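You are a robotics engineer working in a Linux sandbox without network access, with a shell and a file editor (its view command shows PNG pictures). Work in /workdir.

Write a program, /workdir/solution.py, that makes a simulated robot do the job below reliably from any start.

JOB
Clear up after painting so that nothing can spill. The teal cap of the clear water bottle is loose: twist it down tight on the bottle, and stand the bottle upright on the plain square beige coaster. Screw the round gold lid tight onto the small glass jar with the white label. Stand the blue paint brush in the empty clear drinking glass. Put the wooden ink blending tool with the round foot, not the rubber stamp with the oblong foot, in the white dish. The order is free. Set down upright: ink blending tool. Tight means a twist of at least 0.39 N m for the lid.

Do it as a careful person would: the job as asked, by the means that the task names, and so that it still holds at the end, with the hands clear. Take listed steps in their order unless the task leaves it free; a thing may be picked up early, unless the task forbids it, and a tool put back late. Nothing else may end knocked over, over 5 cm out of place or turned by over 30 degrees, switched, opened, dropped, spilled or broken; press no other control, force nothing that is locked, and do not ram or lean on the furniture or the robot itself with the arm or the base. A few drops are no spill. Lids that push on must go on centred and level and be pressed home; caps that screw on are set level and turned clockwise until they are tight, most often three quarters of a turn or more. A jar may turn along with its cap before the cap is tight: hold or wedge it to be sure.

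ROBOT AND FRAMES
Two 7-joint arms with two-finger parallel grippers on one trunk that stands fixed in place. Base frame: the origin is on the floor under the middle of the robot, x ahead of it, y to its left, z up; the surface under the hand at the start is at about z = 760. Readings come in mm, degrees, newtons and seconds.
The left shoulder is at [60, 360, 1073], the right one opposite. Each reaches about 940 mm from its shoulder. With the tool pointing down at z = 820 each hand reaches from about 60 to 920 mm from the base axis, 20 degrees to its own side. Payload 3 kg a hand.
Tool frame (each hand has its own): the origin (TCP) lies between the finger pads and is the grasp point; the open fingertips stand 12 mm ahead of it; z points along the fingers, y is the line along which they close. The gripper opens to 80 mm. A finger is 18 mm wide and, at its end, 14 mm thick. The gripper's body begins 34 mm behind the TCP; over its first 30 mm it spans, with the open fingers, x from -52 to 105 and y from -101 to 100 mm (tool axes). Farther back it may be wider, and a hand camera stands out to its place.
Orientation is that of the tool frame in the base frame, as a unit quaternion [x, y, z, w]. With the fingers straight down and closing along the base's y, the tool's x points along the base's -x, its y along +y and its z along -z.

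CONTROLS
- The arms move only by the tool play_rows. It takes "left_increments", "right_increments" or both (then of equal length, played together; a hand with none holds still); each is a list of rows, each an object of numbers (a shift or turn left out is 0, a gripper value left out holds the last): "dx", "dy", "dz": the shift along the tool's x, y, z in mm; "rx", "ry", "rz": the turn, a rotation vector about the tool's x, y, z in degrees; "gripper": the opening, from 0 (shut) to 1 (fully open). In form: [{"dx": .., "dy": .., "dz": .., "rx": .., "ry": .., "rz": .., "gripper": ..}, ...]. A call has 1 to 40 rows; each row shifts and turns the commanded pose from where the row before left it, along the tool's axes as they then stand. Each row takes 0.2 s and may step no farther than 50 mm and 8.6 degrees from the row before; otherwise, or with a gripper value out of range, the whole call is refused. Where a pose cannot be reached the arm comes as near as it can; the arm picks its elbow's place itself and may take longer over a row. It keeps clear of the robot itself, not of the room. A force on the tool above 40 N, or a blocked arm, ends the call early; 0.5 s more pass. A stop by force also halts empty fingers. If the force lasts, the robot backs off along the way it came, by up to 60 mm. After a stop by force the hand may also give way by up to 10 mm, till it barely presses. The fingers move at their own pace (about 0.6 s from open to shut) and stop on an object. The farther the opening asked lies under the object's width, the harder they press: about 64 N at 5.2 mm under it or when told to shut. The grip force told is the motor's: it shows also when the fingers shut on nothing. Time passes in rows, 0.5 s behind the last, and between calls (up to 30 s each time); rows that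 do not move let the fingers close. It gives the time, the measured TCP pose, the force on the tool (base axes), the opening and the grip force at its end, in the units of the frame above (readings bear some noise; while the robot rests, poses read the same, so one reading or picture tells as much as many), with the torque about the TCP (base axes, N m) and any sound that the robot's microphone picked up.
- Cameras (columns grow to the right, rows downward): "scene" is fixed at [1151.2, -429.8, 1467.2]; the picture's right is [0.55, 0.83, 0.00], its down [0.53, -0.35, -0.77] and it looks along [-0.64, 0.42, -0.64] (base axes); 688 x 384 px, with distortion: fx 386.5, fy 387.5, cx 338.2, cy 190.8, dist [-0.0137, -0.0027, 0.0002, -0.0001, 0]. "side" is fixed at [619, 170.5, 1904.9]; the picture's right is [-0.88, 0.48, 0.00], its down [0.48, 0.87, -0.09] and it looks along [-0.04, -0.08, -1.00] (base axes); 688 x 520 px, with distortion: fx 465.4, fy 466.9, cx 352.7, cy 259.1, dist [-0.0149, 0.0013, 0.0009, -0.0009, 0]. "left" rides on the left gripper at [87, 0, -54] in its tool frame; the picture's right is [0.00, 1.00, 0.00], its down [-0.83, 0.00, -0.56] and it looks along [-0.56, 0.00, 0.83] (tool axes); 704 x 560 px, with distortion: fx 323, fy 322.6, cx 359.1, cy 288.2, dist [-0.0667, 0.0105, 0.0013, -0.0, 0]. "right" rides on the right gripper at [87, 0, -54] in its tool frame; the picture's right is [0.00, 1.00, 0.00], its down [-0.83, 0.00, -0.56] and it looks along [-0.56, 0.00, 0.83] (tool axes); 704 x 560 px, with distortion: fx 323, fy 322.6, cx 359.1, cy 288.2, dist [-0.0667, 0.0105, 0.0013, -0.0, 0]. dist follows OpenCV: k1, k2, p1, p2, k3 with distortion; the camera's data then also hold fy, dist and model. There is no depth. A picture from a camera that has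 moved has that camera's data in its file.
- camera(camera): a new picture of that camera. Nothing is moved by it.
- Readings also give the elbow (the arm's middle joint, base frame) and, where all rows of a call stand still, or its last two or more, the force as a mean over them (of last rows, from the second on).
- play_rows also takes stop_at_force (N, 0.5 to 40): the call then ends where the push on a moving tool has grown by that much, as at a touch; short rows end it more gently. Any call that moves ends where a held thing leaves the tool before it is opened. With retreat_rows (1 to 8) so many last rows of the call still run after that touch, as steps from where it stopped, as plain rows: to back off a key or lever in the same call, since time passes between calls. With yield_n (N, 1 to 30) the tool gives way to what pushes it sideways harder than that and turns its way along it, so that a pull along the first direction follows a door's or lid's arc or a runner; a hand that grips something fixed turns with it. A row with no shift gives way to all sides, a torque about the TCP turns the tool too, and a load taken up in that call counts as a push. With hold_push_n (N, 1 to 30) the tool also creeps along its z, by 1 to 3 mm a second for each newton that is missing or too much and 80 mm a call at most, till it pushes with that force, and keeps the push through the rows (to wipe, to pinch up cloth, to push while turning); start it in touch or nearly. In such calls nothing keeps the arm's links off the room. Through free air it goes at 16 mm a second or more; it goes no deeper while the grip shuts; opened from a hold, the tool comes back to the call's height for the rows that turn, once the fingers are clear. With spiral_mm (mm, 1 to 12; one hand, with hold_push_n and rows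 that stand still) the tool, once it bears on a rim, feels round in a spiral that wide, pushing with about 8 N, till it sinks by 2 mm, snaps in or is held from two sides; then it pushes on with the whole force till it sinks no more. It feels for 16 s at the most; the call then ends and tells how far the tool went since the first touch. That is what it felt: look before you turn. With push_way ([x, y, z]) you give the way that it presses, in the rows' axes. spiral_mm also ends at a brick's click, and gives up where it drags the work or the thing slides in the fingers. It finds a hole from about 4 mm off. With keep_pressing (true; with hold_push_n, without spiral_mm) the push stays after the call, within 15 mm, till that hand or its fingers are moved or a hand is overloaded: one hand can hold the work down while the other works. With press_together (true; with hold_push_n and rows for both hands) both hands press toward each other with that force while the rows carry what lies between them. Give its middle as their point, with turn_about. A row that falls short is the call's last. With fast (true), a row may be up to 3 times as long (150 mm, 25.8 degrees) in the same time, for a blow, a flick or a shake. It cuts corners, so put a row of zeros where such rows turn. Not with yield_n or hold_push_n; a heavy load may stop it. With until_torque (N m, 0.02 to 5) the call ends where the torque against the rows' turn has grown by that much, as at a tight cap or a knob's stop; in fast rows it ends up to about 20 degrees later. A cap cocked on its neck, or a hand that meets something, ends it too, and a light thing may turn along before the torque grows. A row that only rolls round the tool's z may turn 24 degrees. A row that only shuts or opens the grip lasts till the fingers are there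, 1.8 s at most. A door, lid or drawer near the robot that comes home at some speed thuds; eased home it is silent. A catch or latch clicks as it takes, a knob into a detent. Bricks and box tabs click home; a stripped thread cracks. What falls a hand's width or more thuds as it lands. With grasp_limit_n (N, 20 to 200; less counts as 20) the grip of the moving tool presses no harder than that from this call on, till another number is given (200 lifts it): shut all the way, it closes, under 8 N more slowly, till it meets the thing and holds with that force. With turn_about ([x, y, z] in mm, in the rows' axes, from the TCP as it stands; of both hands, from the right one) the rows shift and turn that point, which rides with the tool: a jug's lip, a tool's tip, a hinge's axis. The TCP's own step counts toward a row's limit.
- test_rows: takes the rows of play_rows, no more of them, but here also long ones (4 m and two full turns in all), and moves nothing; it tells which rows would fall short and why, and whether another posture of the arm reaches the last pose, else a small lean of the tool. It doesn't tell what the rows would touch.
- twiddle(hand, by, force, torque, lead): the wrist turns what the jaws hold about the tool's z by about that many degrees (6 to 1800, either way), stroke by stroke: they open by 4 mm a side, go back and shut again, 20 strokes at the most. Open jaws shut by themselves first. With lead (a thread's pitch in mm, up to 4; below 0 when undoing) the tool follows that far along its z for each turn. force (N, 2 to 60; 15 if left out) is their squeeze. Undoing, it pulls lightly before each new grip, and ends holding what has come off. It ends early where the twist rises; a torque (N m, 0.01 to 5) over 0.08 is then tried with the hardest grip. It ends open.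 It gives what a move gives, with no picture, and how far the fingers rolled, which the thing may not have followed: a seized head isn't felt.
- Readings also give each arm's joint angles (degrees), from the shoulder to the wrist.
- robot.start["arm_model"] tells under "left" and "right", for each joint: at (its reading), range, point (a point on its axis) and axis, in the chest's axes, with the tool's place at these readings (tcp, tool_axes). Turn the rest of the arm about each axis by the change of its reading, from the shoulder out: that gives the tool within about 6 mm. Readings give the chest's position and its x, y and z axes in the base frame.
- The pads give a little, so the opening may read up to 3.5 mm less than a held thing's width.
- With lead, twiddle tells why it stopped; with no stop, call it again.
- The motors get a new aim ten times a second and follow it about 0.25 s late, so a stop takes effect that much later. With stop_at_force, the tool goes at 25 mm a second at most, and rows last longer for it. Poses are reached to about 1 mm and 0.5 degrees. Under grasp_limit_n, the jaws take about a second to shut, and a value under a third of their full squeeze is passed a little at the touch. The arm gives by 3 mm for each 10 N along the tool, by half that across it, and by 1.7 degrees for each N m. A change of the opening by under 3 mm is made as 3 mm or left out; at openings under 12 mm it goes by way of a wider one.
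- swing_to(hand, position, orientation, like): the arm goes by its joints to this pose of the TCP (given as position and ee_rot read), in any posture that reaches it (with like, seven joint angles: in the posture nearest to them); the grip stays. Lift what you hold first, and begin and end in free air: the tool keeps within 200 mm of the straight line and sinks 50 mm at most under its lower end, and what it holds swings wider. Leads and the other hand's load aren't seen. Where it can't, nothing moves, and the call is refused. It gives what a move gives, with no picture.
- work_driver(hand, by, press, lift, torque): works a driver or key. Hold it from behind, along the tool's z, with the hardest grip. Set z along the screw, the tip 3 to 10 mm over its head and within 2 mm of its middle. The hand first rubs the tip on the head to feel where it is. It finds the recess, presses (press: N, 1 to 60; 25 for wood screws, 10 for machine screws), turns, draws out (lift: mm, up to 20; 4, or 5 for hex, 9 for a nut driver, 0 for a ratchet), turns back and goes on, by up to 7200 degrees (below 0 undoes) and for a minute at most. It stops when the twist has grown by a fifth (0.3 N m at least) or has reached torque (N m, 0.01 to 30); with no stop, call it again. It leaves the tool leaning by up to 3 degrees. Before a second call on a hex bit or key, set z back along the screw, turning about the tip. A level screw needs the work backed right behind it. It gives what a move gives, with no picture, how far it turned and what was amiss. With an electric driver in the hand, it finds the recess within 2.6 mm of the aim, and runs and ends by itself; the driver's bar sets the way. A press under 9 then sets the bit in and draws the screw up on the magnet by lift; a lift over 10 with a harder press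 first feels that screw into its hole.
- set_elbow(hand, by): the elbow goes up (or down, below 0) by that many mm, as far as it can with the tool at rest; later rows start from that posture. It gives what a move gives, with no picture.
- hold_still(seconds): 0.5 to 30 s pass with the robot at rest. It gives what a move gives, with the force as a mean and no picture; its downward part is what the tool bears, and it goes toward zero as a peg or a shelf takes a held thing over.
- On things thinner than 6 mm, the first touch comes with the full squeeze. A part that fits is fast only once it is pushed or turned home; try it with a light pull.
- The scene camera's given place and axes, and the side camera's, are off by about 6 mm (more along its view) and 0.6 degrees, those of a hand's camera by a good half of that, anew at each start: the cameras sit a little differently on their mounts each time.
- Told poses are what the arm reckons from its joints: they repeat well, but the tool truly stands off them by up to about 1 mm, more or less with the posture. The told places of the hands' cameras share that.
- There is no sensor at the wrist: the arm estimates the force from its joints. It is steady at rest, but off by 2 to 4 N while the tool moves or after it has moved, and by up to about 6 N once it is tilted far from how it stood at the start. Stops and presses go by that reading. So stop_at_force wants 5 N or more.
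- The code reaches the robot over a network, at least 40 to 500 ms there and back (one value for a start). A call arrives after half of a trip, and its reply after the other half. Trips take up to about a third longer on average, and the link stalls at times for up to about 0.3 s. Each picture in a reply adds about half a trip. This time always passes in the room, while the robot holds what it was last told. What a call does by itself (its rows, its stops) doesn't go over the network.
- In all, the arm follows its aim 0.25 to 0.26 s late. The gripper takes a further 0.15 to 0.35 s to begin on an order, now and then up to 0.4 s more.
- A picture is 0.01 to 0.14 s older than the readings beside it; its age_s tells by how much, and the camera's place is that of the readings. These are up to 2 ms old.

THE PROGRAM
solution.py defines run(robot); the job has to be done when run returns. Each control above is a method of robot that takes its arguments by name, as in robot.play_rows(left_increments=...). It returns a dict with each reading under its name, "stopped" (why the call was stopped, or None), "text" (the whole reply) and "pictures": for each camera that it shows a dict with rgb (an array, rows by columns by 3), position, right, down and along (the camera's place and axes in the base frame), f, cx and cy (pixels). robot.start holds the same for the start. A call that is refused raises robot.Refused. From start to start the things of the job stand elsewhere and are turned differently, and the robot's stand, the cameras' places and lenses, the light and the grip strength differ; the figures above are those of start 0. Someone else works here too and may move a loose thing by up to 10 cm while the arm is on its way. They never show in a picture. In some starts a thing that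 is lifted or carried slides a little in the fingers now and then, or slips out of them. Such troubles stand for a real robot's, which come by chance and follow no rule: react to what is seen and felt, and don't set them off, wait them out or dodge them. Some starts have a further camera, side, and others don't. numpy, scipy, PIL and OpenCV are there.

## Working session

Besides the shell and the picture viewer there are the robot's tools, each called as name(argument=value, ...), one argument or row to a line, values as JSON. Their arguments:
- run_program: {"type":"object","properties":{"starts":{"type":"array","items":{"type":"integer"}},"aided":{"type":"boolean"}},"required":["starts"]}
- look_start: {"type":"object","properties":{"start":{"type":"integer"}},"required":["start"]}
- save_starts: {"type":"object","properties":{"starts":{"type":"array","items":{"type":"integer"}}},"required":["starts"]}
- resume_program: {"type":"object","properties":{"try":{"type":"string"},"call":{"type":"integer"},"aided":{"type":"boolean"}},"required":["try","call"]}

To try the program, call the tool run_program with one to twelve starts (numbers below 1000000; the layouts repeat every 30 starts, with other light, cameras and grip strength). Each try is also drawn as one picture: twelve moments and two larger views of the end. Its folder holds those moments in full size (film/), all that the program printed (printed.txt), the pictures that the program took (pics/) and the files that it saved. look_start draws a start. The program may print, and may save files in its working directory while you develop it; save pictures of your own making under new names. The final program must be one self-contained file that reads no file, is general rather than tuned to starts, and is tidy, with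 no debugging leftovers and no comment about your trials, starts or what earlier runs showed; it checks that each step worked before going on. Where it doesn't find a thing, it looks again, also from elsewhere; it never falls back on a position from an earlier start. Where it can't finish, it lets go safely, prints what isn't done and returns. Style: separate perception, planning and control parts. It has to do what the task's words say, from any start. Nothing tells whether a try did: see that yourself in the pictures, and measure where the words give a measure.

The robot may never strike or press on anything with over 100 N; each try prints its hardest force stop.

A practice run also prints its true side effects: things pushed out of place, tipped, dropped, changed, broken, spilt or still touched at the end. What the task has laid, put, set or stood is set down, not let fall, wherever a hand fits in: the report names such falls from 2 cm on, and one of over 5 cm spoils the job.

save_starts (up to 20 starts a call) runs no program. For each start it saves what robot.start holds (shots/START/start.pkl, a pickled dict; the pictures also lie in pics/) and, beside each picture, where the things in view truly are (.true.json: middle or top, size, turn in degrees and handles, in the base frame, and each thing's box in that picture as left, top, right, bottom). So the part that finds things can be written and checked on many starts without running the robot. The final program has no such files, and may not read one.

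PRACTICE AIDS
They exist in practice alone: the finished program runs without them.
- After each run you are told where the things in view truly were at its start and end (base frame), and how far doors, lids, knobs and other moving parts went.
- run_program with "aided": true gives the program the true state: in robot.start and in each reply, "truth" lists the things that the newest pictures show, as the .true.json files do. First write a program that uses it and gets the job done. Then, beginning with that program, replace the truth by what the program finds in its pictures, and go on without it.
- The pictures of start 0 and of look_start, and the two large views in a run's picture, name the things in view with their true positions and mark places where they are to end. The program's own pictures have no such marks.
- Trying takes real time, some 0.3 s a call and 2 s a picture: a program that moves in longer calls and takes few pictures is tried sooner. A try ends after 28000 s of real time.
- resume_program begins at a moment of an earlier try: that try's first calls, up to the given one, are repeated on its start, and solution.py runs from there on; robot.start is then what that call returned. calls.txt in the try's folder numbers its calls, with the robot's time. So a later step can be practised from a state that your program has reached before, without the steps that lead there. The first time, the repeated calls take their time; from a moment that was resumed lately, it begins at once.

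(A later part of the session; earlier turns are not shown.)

```bash
cd /workdir && for f in dev/tr.py dev/mont.py dev/cam.py dev/ev.py dev/base.py dev/sim.py; do echo "=== $f"; cat $f; done; echo; echo "=== solution.py"; tail -120 solution.py; ls runs
```

```text
=== dev/tr.py
import pickle, json, glob, numpy as np
def truth(s):
    out=[]
    for f in sorted(glob.glob(f'/workdir/shots/{s}/pics/*.true.json')):
        for t in json.load(open(f))['things']:
            t={k:v for k,v in t.items() if k!='box'}
            if t not in out: out.append(t)
    return out
def start(s): return pickle.load(open(f'/workdir/shots/{s}/start.pkl','rb'))
=== dev/mont.py
import cv2, numpy as np
def mont(ims, cols, out, size=None, labels=None):
    if size is None: size=(max(i.shape[1] for i in ims),max(i.shape[0] for i in ims))
    rows=(len(ims)+cols-1)//cols
    M=np.zeros((rows*size[1],cols*size[0],3),np.uint8)
    for k,im in enumerate(ims):
        if im.ndim==2: im=cv2.cvtColor(im,cv2.COLOR_GRAY2RGB)
        s=min(size[0]/im.shape[1],size[1]/im.shape[0])
        im=cv2.resize(im,(min(size[0],int(im.shape[1]*s)),min(size[1],int(im.shape[0]*s))),interpolation=cv2.INTER_AREA if s<1 else cv2.INTER_CUBIC)
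        if labels: cv2.putText(im,str(labels[k]),(3,14),0,0.5,(255,255,0),1)
        r,c=divmod(k,cols)
        M[r*size[1]:r*size[1]+im.shape[0],c*size[0]:c*size[0]+im.shape[1]]=im
    cv2.imwrite(out,M[...,::-1])
=== dev/cam.py
import json, cv2, numpy as np
def load(f):
    c=json.load(open(f[:-4]+'.json'))
    c={k:(np.array(v) if isinstance(v,list) else v) for k,v in c.items()}
    c['rgb']=np.ascontiguousarray(cv2.imread(f)[...,::-1]); return c
def proj(c,P):
    d=np.asarray(P,float)-c['position']; z=d@c['along']; x=d@c['right']/z; y=d@c['down']/z
    k1,k2,p1,p2,k3=c['dist']; r2=x*x+y*y; g=1+k1*r2+k2*r2*r2+k3*r2**3
    return np.stack([c['cx']+c['f']*(x*g+2*p1*x*y+p2*(r2+2*x*x)),c['cy']+c['fy']*(y*g+p1*(r2+2*y*y)+2*p2*x*y)],-1)
def rect(c,o,u,v,ur,vr,s=4,grid=10,gam=0.7):
    U,V=np.meshgrid(np.arange(ur[0],ur[1],1/s),np.arange(vr[1],vr[0],-1/s))
    p=proj(c,np.array(o)+U[...,None]*np.array(u)+V[...,None]*np.array(v)).astype('f')
    im=cv2.remap(c['rgb'],p[...,0],p[...,1],cv2.INTER_CUBIC); im=(255*(im/255.)**gam).astype('uint8')
    if grid:
        for a in range(ur[0],ur[1],grid):
            for b in range(vr[0],vr[1],grid):
                cv2.circle(im,(int((a-ur[0])*s),int((vr[1]-b)*s)),2 if (a%50==0 and b%50==0) else 1,(255,0,0) if a==0 or b==0 else (0,80,255),-1)
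    return im
=== dev/ev.py
import sys,glob,time,types,warnings; sys.path.insert(0,'/workdir/dev')
from cam import load; from tr import *; from mont import *
def module(*parts):
    m=types.ModuleType('sol'); src=''.join(open(f).read() for f in sorted(glob.glob('/workdir/src/*.py')) if not parts or f.split('/')[-1][0] in parts)
    open('/tmp/sol_dev.py','w').write(src); exec(compile(src,'/tmp/sol_dev.py','exec'),m.__dict__); return m
CAMAX=np.array([[0,1,0],[-.8268,0,-.5625],[-.5625,0,.8268]]); CAMP=np.array([86.67,0,-53.49])
def mkview(S,f,opening=79.9):
    c=load(f); R=np.array([c['right'],c['down'],c['along']]).T@CAMAX
    v=S.View(c,c['position']-R@CAMP,R,opening); v.file=f; v.hand='left' if 'left' in f else 'right'; return v
NAMES={'water bottle':'bottle','chipboard blank':'coaster','clip jar':'jar','paint brush':'brush','ink blending tool':'tool','sponge dish':'dish','brush water glass':'glass','rubber stamp':'stamp'}
def layout(s):
    o={}
    for t in truth(s%30):
        n=NAMES.get(t['name'])
        if t['name']=='lid' and t['size'][0]>40: n='lid'
        if n: o[n]=(t['centre'][0],t['centre'][1],t['yaw'])
    o['stamp']=(o['lid'][0]+220,o['lid'][1]+230,-90); o['brush']=(*o['brush'][:2],o['brush'][2]+180)
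    return o
def survey(S,d):
    fs=[f for f in sorted(glob.glob(d+'/pics/*.png')) if '000_' not in f and ('left' in f or 'right' in f)][:6]
    V=[mkview(S,f) for f in fs]; cal={}
    for h in ('left','right'):
        W=[v for v in V if v.hand==h]; cal[h]=(S.camera_mount(W),S.table_colour(W))
        for v in W: v.develop(*cal[h])
    return V,cal
if __name__=='__main__':
    S=module('a','b')
    for d in sys.argv[1:]:
        s=int(d.split('start')[-1]); t0=time.time(); V,cal=survey(S,d); L=layout(s); out=[]
        for k in S.LOOKS:
            F=S.sightings(k,V); t=L.get(k,(0,0,0))
            ok=lambda f: S.apart(f,t)<10 and (k!='brush' or abs((f.yaw-t[2]+180)%360-180)<5)
            g=[f for f in F if ok(f)]; b=[f.score for f in F if not ok(f)]
            out.append('%s %s/%02d'%(k[:4],'%.1f:%02d'%(S.apart(g[0],t),g[0].score*100) if g else '--',100*max(b+[0])))
        print(s,' '.join(out),'%.0fs'%(time.time()-t0))
=== dev/base.py
import numpy as np, cv2, pickle
from scipy.spatial.transform import Rotation as Rot
def down(yaw=0.0, pitch=0.0):
    return Rot.from_euler('z',yaw,degrees=True).as_matrix()@np.diag([-1.,1,-1])@Rot.from_euler('y',pitch,degrees=True).as_matrix()
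class B:
    def __init__(s,robot):
        s.r=robot; s.last=robot.start
    def call(s,name,**k):
        s.last=getattr(s.r,name)(**k); return s.last
    def pose(s,h): return np.array(s.last[h+'_position'],float),Rot.from_quat(s.last[h+'_ee_rot']).as_matrix()
    def rows(s,h,rows,**k): return s.call('play_rows',**{h+'_increments':rows},**k)
    def move(s,h,p=None,R=None,g=None,step=40,ang=8,**k):
        p0,R0=s.pose(h)
        p=p0 if p is None else np.array(p,float); R=R0 if R is None else R
        rv=Rot.from_matrix(R0.T@R).as_rotvec(degrees=True)
        n=max(1,int(np.ceil(max(np.linalg.norm(p-p0)/step,np.linalg.norm(rv)/ang))))
        rows=[]
        for i in range(n):
            Ri=R0@Rot.from_rotvec(rv*i/n,degrees=True).as_matrix()
            d=Ri.T@(p-p0)/n
            row=dict(zip(('dx','dy','dz','rx','ry','rz'),map(float,[*d,*(rv/n)])))
            if g is not None: row['gripper']=g
            rows.append(row)
        for i in range(0,n,40):
            o=s.rows(h,rows[i:i+40],**k)
            if o['stopped']: break
        return o
    def say(s,h,tag=''):
        o=s.last; p,R=s.pose(h)
        yaw=np.degrees(np.arctan2(-R[0,1],R[1,1]))
        extra=[l for l in o['text'].split('\n') if not l.startswith(('left_','right_','chest','time_s'))]
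        print(tag,'t',o['time_s'],p,'yaw %.1f'%yaw,'F',o[h+'_ft_force'],'T',o[h+'_wrist_torque'],'open',o[h+'_opening'],o[h+'_grasp_force'],'|',o['stopped'],extra)
def T(o,name,hi=None):
    tr=o['truth']
    if isinstance(tr,dict): tr=tr.get('things',tr)
    for t in tr:
        if t['name']==name and (hi is None or (t['size'][0]<40)==hi): return t
def att(az,lean):
    """camera toward azimuth az; fingers swung by lean toward az"""
    return down(az-180,lean)
def full(o):
    return [l for l in o['text'].split('\n') if not l.startswith(('left_','right_','chest','time_s')) and 'allow a turn' not in l]
=== dev/sim.py
import sys; sys.path.insert(0,'/workdir/dev')
from ev import *
S=module('a','b','c')
def fake(s,L=None):
    st=start(s); arms={h:S.Arm(st['arm_model'][h],st['chest position'],st['chest axes']) for h in S.HANDS}
    L0=layout(s); L=L or L0; dx,dy=L0['lid'][0]-620,L0['lid'][1]+220
    g=S.level_grid(S.AREA,S.MAP_CELL,0); X=g[...,0]-dx; Y=g[...,1]-dy
    bx=lambda x,y,a,b:(abs(X-x)<a)&(abs(Y-y)<b)
    bulky=bx(840,110,34,47)|bx(840,220,34,47)|bx(795,395,32,47)|bx(850,-470,22,22)
    cov=bulky|bx(915,-244,77,162)|bx(965,50,57,72)|bx(900,490,100,60)
    return S.Scene(arms,{k:S.Sighting(*v,1.) for k,v in L.items()},g,(X>500)&~cov,cov,bulky)
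def f(p): return 'NONE' if not p else '%s(%d,%d)'%(p[0][0],p[1][3],p[1][4])
def go(sc):
    T=sc.things; out=[]
    p=S.plan_transfer(sc,'tool',T['dish'],7); out.append('tool '+f(p)+('' if p else str(S.plan_relay(sc,'tool',40)))); T['tool']=T['dish']
    h=S.plan_holds(sc,'bottle',[T['bottle'][:2]])[0]; h2=S.plan_holds(sc,'bottle',[T['coaster'][:2]],4)[0]
    out.append('bot %.0f/%.0f %s'%(h.merit,h2.merit,f(S.plan_transfer(sc,'bottle',T['coaster'],4))))
    if max(h.merit,h2.merit)<0: out.append(str(S.plan_workplace(sc,'bottle')))
    T['bottle']=T['coaster']
    p=S.plan_lid(sc); out.append('lid '+f(p)+(' %d'%S.plan_roll(sc,p[0],'lid',T['jar'],95)[1] if p else ''))
    T['closed jar']=T.pop('jar'); T.pop('lid')
    h=S.plan_holds(sc,'closed jar',[T['closed jar'][:2]])[0]; out.append('jar %.0f'%h.merit)
    if h.merit<0:
        w=S.plan_workplace(sc,'closed jar'); out.append('NOSPOT' if w is None else 'move %d'%S.apart(w,T['closed jar']))
    else: out.append('%s%d'%(h.holder[0],h.pose[3]))
    p=S.plan_brush(sc); out.append('brush '+f(p))
    if p: out.append(str(S.plan_standing(sc,p[0],S.brush_in_hand(T['brush'],p[1]))[0][3:].round()))
    else:
        p=S.plan_brush_relay(sc); out.append('relay '+f(p)+(str(p[2].round()) if p else ''))
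    return ' '.join(out)
if __name__=='__main__':
    for s in range(30):
        t0=time.time(); print(s,go(fake(s)),'%.0fs'%(time.time()-t0))

=== solution.py
import numpy as np, cv2, pickle
from scipy.spatial.transform import Rotation as Rot
def down(yaw=0.0, pitch=0.0):
    return Rot.from_euler('z',yaw,degrees=True).as_matrix()@np.diag([-1.,1,-1])@Rot.from_euler('y',pitch,degrees=True).as_matrix()
class B:
    def __init__(s,robot):
        s.r=robot; s.last=robot.start
    def call(s,name,**k):
        s.last=getattr(s.r,name)(**k); return s.last
    def pose(s,h): return np.array(s.last[h+'_position'],float),Rot.from_quat(s.last[h+'_ee_rot']).as_matrix()
    def rows(s,h,rows,**k): return s.call('play_rows',**{h+'_increments':rows},**k)
    def move(s,h,p=None,R=None,g=None,step=40,ang=8,**k):
        p0,R0=s.pose(h)
        p=p0 if p is None else np.array(p,float); R=R0 if R is None else R
        rv=Rot.from_matrix(R0.T@R).as_rotvec(degrees=True)
        n=max(1,int(np.ceil(max(np.linalg.norm(p-p0)/step,np.linalg.norm(rv)/ang))))
        rows=[]
        for i in range(n):
            Ri=R0@Rot.from_rotvec(rv*i/n,degrees=True).as_matrix()
            d=Ri.T@(p-p0)/n
            row=dict(zip(('dx','dy','dz','rx','ry','rz'),map(float,[*d,*(rv/n)])))
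            if g is not None: row['gripper']=g
            rows.append(row)
        for i in range(0,n,40):
            o=s.rows(h,rows[i:i+40],**k)
            if o['stopped']: break
        return o
    def say(s,h,tag=''):
        o=s.last; p,R=s.pose(h)
        yaw=np.degrees(np.arctan2(-R[0,1],R[1,1]))
        extra=[l for l in o['text'].split('\n') if not l.startswith(('left_','right_','chest','time_s'))]
        print(tag,'t',o['time_s'],p,'yaw %.1f'%yaw,'F',o[h+'_ft_force'],'T',o[h+'_wrist_torque'],'open',o[h+'_opening'],o[h+'_grasp_force'],'|',o['stopped'],extra)
def T(o,name,hi=None):
    tr=o['truth']
    if isinstance(tr,dict): tr=tr.get('things',tr)
    for t in tr:
        if t['name']==name and (hi is None or (t['size'][0]<40)==hi): return t
def att(az,lean):
    """camera toward azimuth az; fingers swung by lean toward az"""
    return down(az-180,lean)
def full(o):
    return [l for l in o['text'].split('\n') if not l.startswith(('left_','right_','chest','time_s')) and 'allow a turn' not in l]
def run(robot):
    b=B(robot); s=robot.start
    cap=np.array(T(s,'lid',True)['centre']); lid=np.array(T(s,'lid',False)['centre']); jar=np.array(T(s,'clip jar')['centre'])
    def S(h,tag,hi):
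        o=b.last; p,R=b.pose(h); yaw=np.degrees(np.arctan2(-R[0,1],R[1,1]))
        a,c=T(o,'lid',hi),T(o,'water bottle' if hi else 'clip jar')
        f=lambda t: t and (t['centre'],t['yaw'],t['tilt'])
        print(tag,p,'%.1f'%yaw,o[h+'_ft_force'],o[h+'_wrist_torque'][2],o['right_wrist_torque'][2],o[h+'_opening'],f(a),f(c),a and c and (a['yaw']-c['yaw'])%360,[x[:90] for x in full(o)])
    def go(h,p,R=None,g=None):
        b.move(h,p,R,g); b.move(h,p,R,g)
    h='right'
    b.move(h,lid+[0,0,100],down(0))
    go(h,lid+[0,0,10])
    b.rows(h,[{'gripper':0}],grasp_limit_n=60)
    b.move(h,lid+[0,0,150]); b.move(h,[*jar[:2],900],down(150))
    go(h,[*jar[:2],875],down(150))
    b.move(h,[*jar[:2],840],step=2,stop_at_force=6); S(h,'touch',False)
    b.rows(h,[{'rz':8}]*30,hold_push_n=8); S(h,'turned',False)
    b.rows(h,[{}]*3); S(h,'still',False)
    b.rows(h,[{'dz':-1}]); S(h,'up1',False)
    b.rows(h,[{'gripper':0.8}]); S(h,'open',False)
    b.rows(h,[{'rz':-24}]*5); S(h,'roll',False)
    b.rows(h,[{}]*3); S(h,'still',False)
    jar[:2]=b.pose(h)[0][:2]
    b.rows(h,[{'dz':-40}]*4); S(h,'up',False)
    def tighten(c,zh,zt,hi):
        b.move('right',[c[0],c[1]-130,1020],att(90,0)); b.move('right',[c[0],c[1]-70,1020],att(90,85))
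        go('right',[c[0],c[1]-70,zh],att(90,85),1); go('right',[c[0],c[1]-3,zh],att(90,85)); S('right','at',hi)
        b.rows('right',[{'gripper':0}],grasp_limit_n=40); S('right','hold',hi)
        b.move('left',[c[0],c[1]+80,1050],att(90,-30)); go('left',[c[0],c[1]+25,zt+45],att(90,-30),0.8); S('left','hover',hi)
        robot.camera(camera='left');robot.camera(camera='right')
        for k in range(4):
            go('left',[c[0],c[1],zt],att(90,-30)); go('left',[c[0],c[1],zt],att(120,-30)); S('left','at',hi)
            b.rows('left',[{'gripper':0}],grasp_limit_n=200); S('left','grip',hi)
            ax=att(120,-30).T@[0,0,-1.]
            for i in range(12):
                b.rows('left',[dict(zip(('rx','ry','rz'),map(float,ax*2.5)))]*2+[{}]*4); S('left','tw',hi)
                if b.last['stopped'] or b.last['left_wrist_torque'][2]>2.5: break
            done=b.last['stopped'] or b.last['left_wrist_torque'][2]>1
            if k==0: robot.camera(camera='scene')
            b.rows('left',[{'gripper':0.8}]); S('left','open',hi)
            if done: break
        go('left',[c[0],c[1],zt],att(90,-30)); b.rows('left',[{'dz':-40}]*3); b.move('left',[550,250,1100],down(0))
        b.rows('right',[{'gripper':1}]); b.rows('right',[{'dz':-30}]*2); S('right','off',hi)
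        b.move('right',[c[0],c[1]-70,1020]); b.move('right',[c[0],c[1]-70,1020],att(90,0));b.move('right',[c[0],c[1]-70,1020],att(180,0))
    tighten(jar,813,850,False)
    b.move(h,cap+[0,0,70],down(150)); go(h,cap+[0,0,4],down(150),0.6)
    b.rows(h,[{'gripper':0}],grasp_limit_n=60); S(h,'grip',True)
    b.rows(h,[{'rz':8}]*20,hold_push_n=12); S(h,'turned',True)
    b.rows(h,[{}]*3); S(h,'still',True)
    b.rows(h,[{'gripper':0.8}]); S(h,'open',True)
    cap[:2]=b.pose(h)[0][:2]
    b.rows(h,[{'dz':-40}]*2); S(h,'up',True)
    tighten(cap,850,929,True)
003_start0
004_start0
005_start1
005_start12
005_start13
005_start15
005_start19
005_start2
005_start20
005_start24
005_start3
005_start5
005_start7
005_start9
006_start10
```

View /workdir/start0/pics/000_scene.png

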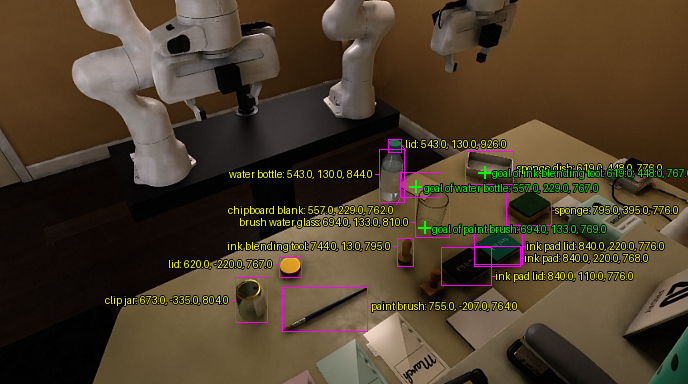

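```bash
cd /workdir && ls runs/006_start10 runs/006_start10/pics runs/005_start1/pics; cut -c1-330 runs/006_start10/printed.txt | head -70; head -20 runs/006_start10/calls.txt
```

```text
runs/005_start1/pics:
000_left.json
000_left.png
000_right.json
000_right.png
000_scene.json
000_scene.png
000_side.json
000_side.png
002_right.json
002_right.png
004_left.json
004_left.png
007_left.json
007_left.png
009_left.json
009_left.png
011_right.json
011_right.png
014_right.json
014_right.png

runs/006_start10:
calls.txt
film
film.png
pics
printed.txt
solution.py

runs/006_start10/pics:
000_left.json
000_left.png
000_right.json
000_right.png
000_scene.json
000_scene.png
000_side.json
000_side.png
036_left.json
036_left.png
037_right.json
037_right.png
060_scene.json
060_scene.png
119_left.json
119_left.png
120_right.json
120_right.png
141_scene.json
141_scene.png
touch [477.8 -55.9 856.1] 150.2 [0.9, -0.2, 0.1] 0.09 0.09 46.4 ([478.0, -56.0, 847.0], 60.0, 0) ([478.0, -56.0, 804.0], 7.0, 0) 53.0 ['stopped in row 11 (right hand): the force on the tool changed by as much as was asked; the']
turned [478.  -55.9 853.6] -89.8 [1.7, -1.0, 5.9] -0.01 -0.01 46.4 ([478.0, -56.0, 845.0], -180.0, 0) ([478.0, -56.0, 804.0], -22.0, 0) 202.0 []
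still [478.  -55.8 853.6] -89.8 [2.3, -1.5, 5.4] -0.04 -0.04 46.4 ([478.0, -56.0, 845.0], -180.0, 0) ([478.0, -56.0, 804.0], -22.0, 0) 202.0 []
up1 [478.3 -55.9 853.5] -89.8 [0.9, -0.2, 4.5] -0.03 -0.03 46.4 ([479.0, -56.0, 845.0], -180.0, 0) ([479.0, -56.0, 804.0], -22.0, 0) 202.0 []
open [478.3 -55.9 853.6] -89.8 [1.2, 0.6, 0.1] -0.04 -0.04 64.0 ([479.0, -56.0, 845.0], -180.0, 0) ([479.0, -56.0, 804.0], -22.0, 0) 202.0 []
roll [477.8 -56.5 851.3] 30.6 [1.1, -0.1, 0.8] -0.17 -0.17 64.0 ([479.0, -56.0, 845.0], -180.0, 0) ([479.0, -56.0, 804.0], -22.0, 0) 202.0 []
still [477.4 -56.1 851.5] 30.0 [1.6, -0.2, 0.6] -0.16 -0.16 64.0 ([479.0, -56.0, 845.0], -180.0, 0) ([479.0, -56.0, 804.0], -22.0, 0) 202.0 []
up [ 476.9  -55.  1010.6] 30.0 [1.3, -1.2, -0.3] 0.05 0.05 64.0 ([479.0, -56.0, 845.0], -180.0, 0) ([479.0, -56.0, 804.0], -22.0, 0) 202.0 []
at [476.9 -58.9 812.7] -90.3 [0.4, 0.8, 0.8] 0.1 0.1 80.0 ([479.0, -56.0, 845.0], -180.0, 0) ([479.0, -56.0, 804.0], -22.0, 0) 202.0 []
hold [477.4 -58.4 813.7] -90.3 [0.0, 0.0, 4.1] 0.09 0.09 54.8 ([478.0, -56.0, 845.0], -179.0, 0) ([478.0, -56.0, 804.0], -22.0, 0) 203.0 []
hover [477.4 -30.8 895.8] -90.0 [1.3, 1.1, -0.3] -0.03 0.01 64.0 ([478.0, -56.0, 845.0], -179.0, 0) ([478.0, -56.0, 804.0], -22.0, 0) 203.0 []
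at [477.7 -55.4 849.2] -60.2 [2.1, -1.6, 2.0] 0.1 0.05 64.0 ([478.0, -56.0, 845.0], -179.0, 0) ([478.0, -56.0, 804.0], -22.0, 0) 203.0 []
grip [477.8 -55.4 849.4] -60.2 [2.4, -1.8, 1.9] 0.11 0.05 46.4 ([478.0, -56.0, 845.0], -179.0, 0) ([478.0, -56.0, 804.0], -22.0, 0) 203.0 []
tw [477.9 -55.4 849.4] -64.9 [1.3, -2.1, 3.4] -0.01 0.04 46.4 ([478.0, -56.0, 845.0], 176.0, 0) ([478.0, -56.0, 804.0], -22.0, 0) 198.0 []
tw [478.  -55.4 849.3] -69.8 [0.7, -1.8, 2.6] 0.14 0.04 46.4 ([478.0, -56.0, 845.0], 171.0, 0) ([478.0, -56.0, 804.0], -22.0, 0) 193.0 []
tw [478.1 -55.3 849.3] -74.8 [0.9, -1.1, -0.5] 0.06 0.05 46.4 ([478.0, -56.0, 844.0], 166.0, 0) ([478.0, -56.0, 804.0], -22.0, 0) 188.0 []
tw [478.2 -55.3 849.2] -80.3 [-0.2, -1.4, -1.0] 0.06 0.03 46.4 ([478.0, -56.0, 844.0], 161.0, 0) ([478.0, -56.0, 804.0], -22.0, 0) 183.0 []
tw [478.1 -55.1 849.2] -85.2 [0.8, 0.1, 1.0] -0.04 0.05 46.4 ([478.0, -56.0, 844.0], 156.0, 0) ([478.0, -56.0, 804.0], -22.0, 0) 178.0 []
tw [478.2 -55.1 849.1] -89.9 [1.2, 1.0, 0.8] 0.01 0.03 46.4 ([478.0, -56.0, 844.0], 151.0, 0) ([478.0, -56.0, 804.0], -22.0, 0) 173.0 []
tw [478.3 -55.1 849.1] -95.0 [0.6, 0.0, 0.1] 0.14 -0.05 46.4 ([478.0, -56.0, 844.0], 146.0, 0) ([478.0, -56.0, 804.0], -22.0, 0) 168.0 []
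tw [478.1 -55.  849. ] -99.7 [3.1, -3.3, -0.9] 0.29 -0.14 46.4 ([478.0, -56.0, 844.0], 141.0, 0) ([478.0, -56.0, 804.0], -22.0, 0) 163.0 []
tw [478.2 -55.1 849. ] -104.6 [1.0, 0.3, 1.3] 0.38 -0.3 46.4 ([478.0, -56.0, 844.0], 136.0, 0) ([478.0, -56.0, 804.0], -22.0, 0) 158.0 []
tw [478.2 -55.2 849. ] -109.2 [2.5, -0.8, -0.2] 0.48 -0.35 46.4 ([478.0, -56.0, 844.0], 132.0, 0) ([478.0, -56.0, 804.0], -22.0, 0) 154.0 []
tw [478.1 -55.4 849. ] -114.2 [2.3, -0.5, -1.5] 0.69 -0.5 46.4 ([478.0, -56.0, 844.0], 127.0, 0) ([478.0, -56.0, 804.0], -23.0, 0) 150.0 []
tw [478.  -55.4 848.9] -119.1 [3.2, 0.1, -2.6] 0.65 -0.51 46.4 ([477.0, -56.0, 844.0], 122.0, 0) ([477.0, -56.0, 804.0], -23.0, 0) 145.0 []
open [478.  -55.5 849.3] -120.1 [1.2, -1.6, -0.8] -0.02 0.12 64.0 ([477.0, -56.0, 844.0], 123.0, 0) ([477.0, -56.0, 804.0], -22.0, 0) 145.0 []
at [478.  -56.2 849.8] -60.2 [1.8, -0.7, 0.0] 0.02 0.09 64.0 ([477.0, -56.0, 844.0], 123.0, 0) ([477.0, -56.0, 804.0], -22.0, 0) 145.0 []
grip [478.  -56.5 850.2] -60.3 [1.6, -1.0, 0.9] -0.02 0.11 46.0 ([477.0, -56.0, 844.0], 123.0, 0) ([477.0, -56.0, 804.0], -22.0, 0) 145.0 []
tw [478.1 -56.3 850.1] -63.8 [1.5, -2.1, 1.0] 0.83 -0.63 46.0 ([478.0, -56.0, 844.0], 120.0, 0) ([478.0, -56.0, 804.0], -23.0, 0) 143.0 []
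tw [478.1 -55.8 850.4] -67.7 [6.3, -2.2, 0.0] 1.23 -1.44 46.0 ([478.0, -55.0, 844.0], 117.0, 0) ([478.0, -55.0, 804.0], -26.0, 0) 143.0 []
tw [478.6 -57.  850.4] -72.6 [3.7, -2.6, 1.1] 1.37 -1.54 46.0 ([477.0, -55.0, 844.0], 116.0, 1) ([477.0, -55.0, 804.0], -26.0, 1) 142.0 []
tw [478.4 -57.7 850.7] -78.9 [4.2, -2.6, 0.1] 0.81 -0.84 46.4 ([477.0, -54.0, 844.0], 118.0, 1) ([477.0, -54.0, 804.0], -25.0, 1) 143.0 []
tw [477.9 -57.  850.4] -84.1 [3.8, -1.4, 3.9] 0.56 -0.62 46.0 ([477.0, -54.0, 844.0], 118.0, 1) ([477.0, -55.0, 804.0], -25.0, 1) 143.0 []
tw [478.  -56.1 850.3] -88.2 [1.3, -1.0, 4.7] 1.18 -1.09 45.6 ([478.0, -55.0, 844.0], 117.0, 1) ([478.0, -55.0, 804.0], -26.0, 1) 143.0 []
tw [477.6 -55.7 850.3] -92.3 [4.1, -3.3, 1.4] 1.66 -1.55 45.6 ([477.0, -55.0, 844.0], 116.0, 1) ([477.0, -55.0, 804.0], -26.0, 1) 142.0 []
tw [477.7 -56.9 850.4] -97.9 [2.8, -4.3, 2.5] 1.36 -1.36 46.0 ([478.0, -55.0, 844.0], 116.0, 1) ([478.0, -55.0, 804.0], -26.0, 1) 142.0 []
tw [477.2 -58.1 850.2] -103.6 [1.7, -5.8, 3.7] 0.99 -1.07 46.0 ([478.0, -54.0, 844.0], 117.0, 1) ([478.0, -55.0, 804.0], -26.0, 1) 143.0 []
tw [476.7 -58.  850.3] -109.1 [0.4, -3.2, 1.8] 0.76 -0.81 45.6 ([478.0, -53.0, 844.0], 118.0, 1) ([478.0, -54.0, 804.0], -25.0, 1) 143.0 []
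tw [476.8 -57.6 850.3] -113.0 [0.2, -3.0, 3.5] 1.28 -1.21 45.6 ([478.0, -54.0, 844.0], 117.0, 1) ([478.0, -55.0, 804.0], -26.0, 1) 143.0 []
tw [477.5 -56.5 850.1] -117.8 [1.8, -3.4, 1.4] 1.33 -1.34 45.6 ([479.0, -54.0, 844.0], 116.0, 1) ([478.0, -55.0, 804.0], -26.0, 1) 142.0 []
open [477.7 -56.4 850. ] -120.3 [1.0, -0.9, -0.1] 0.05 0.18 63.6 ([477.0, -54.0, 844.0], 119.0, 1) ([477.0, -55.0, 804.0], -24.0, 1) 143.0 []
off [ 476.8 -118.3  818.8] -90.1 [-0.5, 0.6, 1.2] 0.01 0.01 80.0 ([478.0, -56.0, 844.0], 121.0, 0) ([478.0, -56.0, 804.0], -22.0, 0) 143.0 []
grip [611.   36.1 929.8] 150.2 [1.7, -0.6, -0.5] 0.08 0.08 30.4 ([611.0, 36.0, 927.0], -141.0, 0) ([611.0, 36.0, 844.0], -141.0, 0) 0.0 []
turned [611.   36.9 928.3] -9.8 [1.0, -0.7, 12.5] -0.07 -0.07 30.4 ([611.0, 37.0, 925.0], 59.0, 0) ([611.0, 37.0, 844.0], -143.0, 0) 202.0 []
still [611.   37.  928.3] -9.8 [1.0, -0.8, 12.5] -0.07 -0.07 30.4 ([611.0, 37.0, 925.0], 59.0, 0) ([611.0, 37.0, 844.0], -143.0, 0) 202.0 []
open [611.   37.  928.3] -9.8 [1.5, -0.6, 0.5] -0.09 -0.09 63.6 ([611.0, 37.0, 925.0], 59.0, 0) ([611.0, 37.0, 844.0], -143.0, 0) 202.0 []
up [ 610.1   35.8 1000.8] -9.8 [1.9, 0.3, -0.6] 0.03 0.03 63.6 ([611.0, 37.0, 925.0], 59.0, 0) ([611.0, 37.0, 844.0], -143.0, 0) 202.0 []
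at [610.7  34.3 850.1] -89.9 [0.1, -0.3, -0.2] -0.08 -0.08 79.6 ([611.0, 37.0, 925.0], 59.0, 0) ([611.0, 37.0, 844.0], -143.0, 0) 202.0 []
hold [611.   34.3 849.9] -90.0 [0.8, 0.2, -0.1] -0.06 -0.06 55.2 ([611.0, 37.0, 925.0], 59.0, 0) ([611.0, 37.0, 844.0], -143.0, 0) 202.0 []
hover [611.3  62.  974.2] -89.6 [3.0, -0.6, -0.9] -0.01 -0.08 63.6 ([611.0, 37.0, 925.0], 59.0, 0) ([611.0, 37.0, 844.0], -143.0, 0) 202.0 []
at [611.5  37.4 928.8] -59.9 [2.5, -1.7, 0.8] -0.05 0.0 63.6 ([611.0, 37.0, 925.0], 59.0, 0) ([611.0, 37.0, 844.0], -143.0, 0) 202.0 []
grip [611.2  37.2 928.7] -59.9 [2.1, -1.0, 0.9] -0.07 0.05 30.4 ([611.0, 37.0, 925.0], 60.0, 0) ([611.0, 37.0, 844.0], -143.0, 0) 203.0 []
tw [611.3  37.  928.6] -65.1 [1.4, 0.0, 0.5] -0.07 0.09 30.4 ([611.0, 37.0, 925.0], 54.0, 0) ([611.0, 37.0, 844.0], -143.0, 0) 197.0 []
tw [611.5  37.2 928.6] -69.9 [1.4, 0.2, 0.9] -0.06 0.09 30.4 ([611.0, 37.0, 925.0], 49.0, 0) ([611.0, 37.0, 844.0], -143.0, 0) 192.0 []
tw [611.4  37.2 928.5] -74.9 [0.7, -0.7, 1.1] -0.07 0.11 30.4 ([611.0, 37.0, 925.0], 44.0, 0) ([611.0, 37.0, 844.0], -143.0, 0) 187.0 []
tw [611.4  37.2 928.5] -79.8 [1.0, 1.0, 0.1] -0.08 0.13 30.4 ([611.0, 37.0, 925.0], 40.0, 0) ([611.0, 37.0, 844.0], -143.0, 0) 183.0 []
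tw [611.4  37.  928.4] -85.1 [3.4, 2.0, 0.1] -0.14 0.11 30.4 ([611.0, 37.0, 924.0], 34.0, 0) ([611.0, 37.0, 844.0], -143.0, 0) 177.0 []
tw [611.6  37.1 928.4] -90.1 [1.3, -1.5, 0.4] -0.08 0.1 30.4 ([611.0, 37.0, 924.0], 29.0, 0) ([611.0, 37.0, 844.0], -143.0, 0) 172.0 []
tw [611.1  37.5 928.3] -95.1 [2.7, 0.2, 0.1] -0.02 0.18 30.4 ([611.0, 37.0, 924.0], 25.0, 0) ([611.0, 37.0, 844.0], -143.0, 0) 168.0 []
tw [611.3  37.3 928.1] -100.0 [-0.3, -1.1, -1.5] 0.07 0.21 30.4 ([611.0, 37.0, 924.0], 20.0, 0) ([611.0, 37.0, 844.0], -143.0, 0) 163.0 []
tw [611.5  37.2 928.1] -105.3 [0.2, 0.4, -1.0] 0.06 0.2 30.4 ([611.0, 37.0, 924.0], 14.0, 0) ([611.0, 37.0, 844.0], -143.0, 0) 157.0 []
tw [611.3  37.1 928.6] -110.2 [3.1, 0.3, -2.3] -0.06 0.0 30.4 ([611.0, 37.0, 925.0], 9.0, 0) ([611.0, 37.0, 845.0], -143.0, 0) 152.0 []
tw [611.1  37.  928.5] -115.1 [2.4, -0.4, -1.6] -0.04 0.0 30.4 ([611.0, 37.0, 925.0], 4.0, 0) ([611.0, 37.0, 845.0], -143.0, 0) 147.0 []
tw [611.   37.  928.3] -120.3 [1.6, 0.7, -2.4] -0.01 0.07 30.4 ([611.0, 37.0, 925.0], -1.0, 0) ([611.0, 37.0, 844.0], -143.0, 0) 142.0 []
open [611.1  37.2 929.2] -120.3 [0.7, 0.6, -1.8] -0.05 0.03 63.6 ([611.0, 37.0, 924.0], -1.0, 0) ([611.0, 37.0, 844.0], -143.0, 0) 142.0 []
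at [610.8  37.1 928.1] -60.3 [1.2, 0.6, -0.6] -0.15 0.0 63.6 ([611.0, 37.0, 924.0], -1.0, 0) ([611.0, 37.0, 844.0], -143.0, 0) 142.0 []
grip [611.3  36.9 928.7] -60.2 [2.7, 0.2, 2.2] -0.22 -0.02 30.4 ([611.0, 37.0, 924.0], -1.0, 0) ([611.0, 37.0, 844.0], -143.0, 0) 142.0 []
tw [611.6  36.7 928.7] -65.2 [1.7, -0.1, 0.2] -0.02 -0.01 30.4 ([611.0, 37.0, 924.0], -6.0, 0) ([611.0, 37.0, 844.0], -143.0, 0) 137.0 []
tw [611.4  36.9 928.6] -70.2 [2.1, 0.6, 0.3] -0.08 -0.03 30.4 ([611.0, 37.0, 924.0], -11.0, 0) ([611.0, 37.0, 844.0], -143.0, 0) 132.0 []
tw [611.7  36.8 928.6] -74.9 [2.3, -1.2, -0.8] -0.22 0.01 30.4 ([611.0, 37.0, 924.0], -15.0, 0) ([611.0, 37.0, 844.0], -143.0, 0) 128.0 []
1 2.3 s play_rows
2 3.8 s play_rows
3 4.9 s play_rows
4 6.9 s play_rows
5 8.5 s play_rows
6 13.1 s play_rows
7 14.2 s play_rows
8 15.2 s play_rows
9 18.3 s play_rows
10 25.2 s play_rows
11 26.6 s play_rows
12 27.7 s play_rows
13 29.6 s play_rows
14 31.4 s play_rows
15 32.8 s play_rows
16 34.5 s play_rows
17 38.6 s play_rows
18 41.6 s play_rows
19 43.7 s play_rows
20 44.7 s play_rows
```

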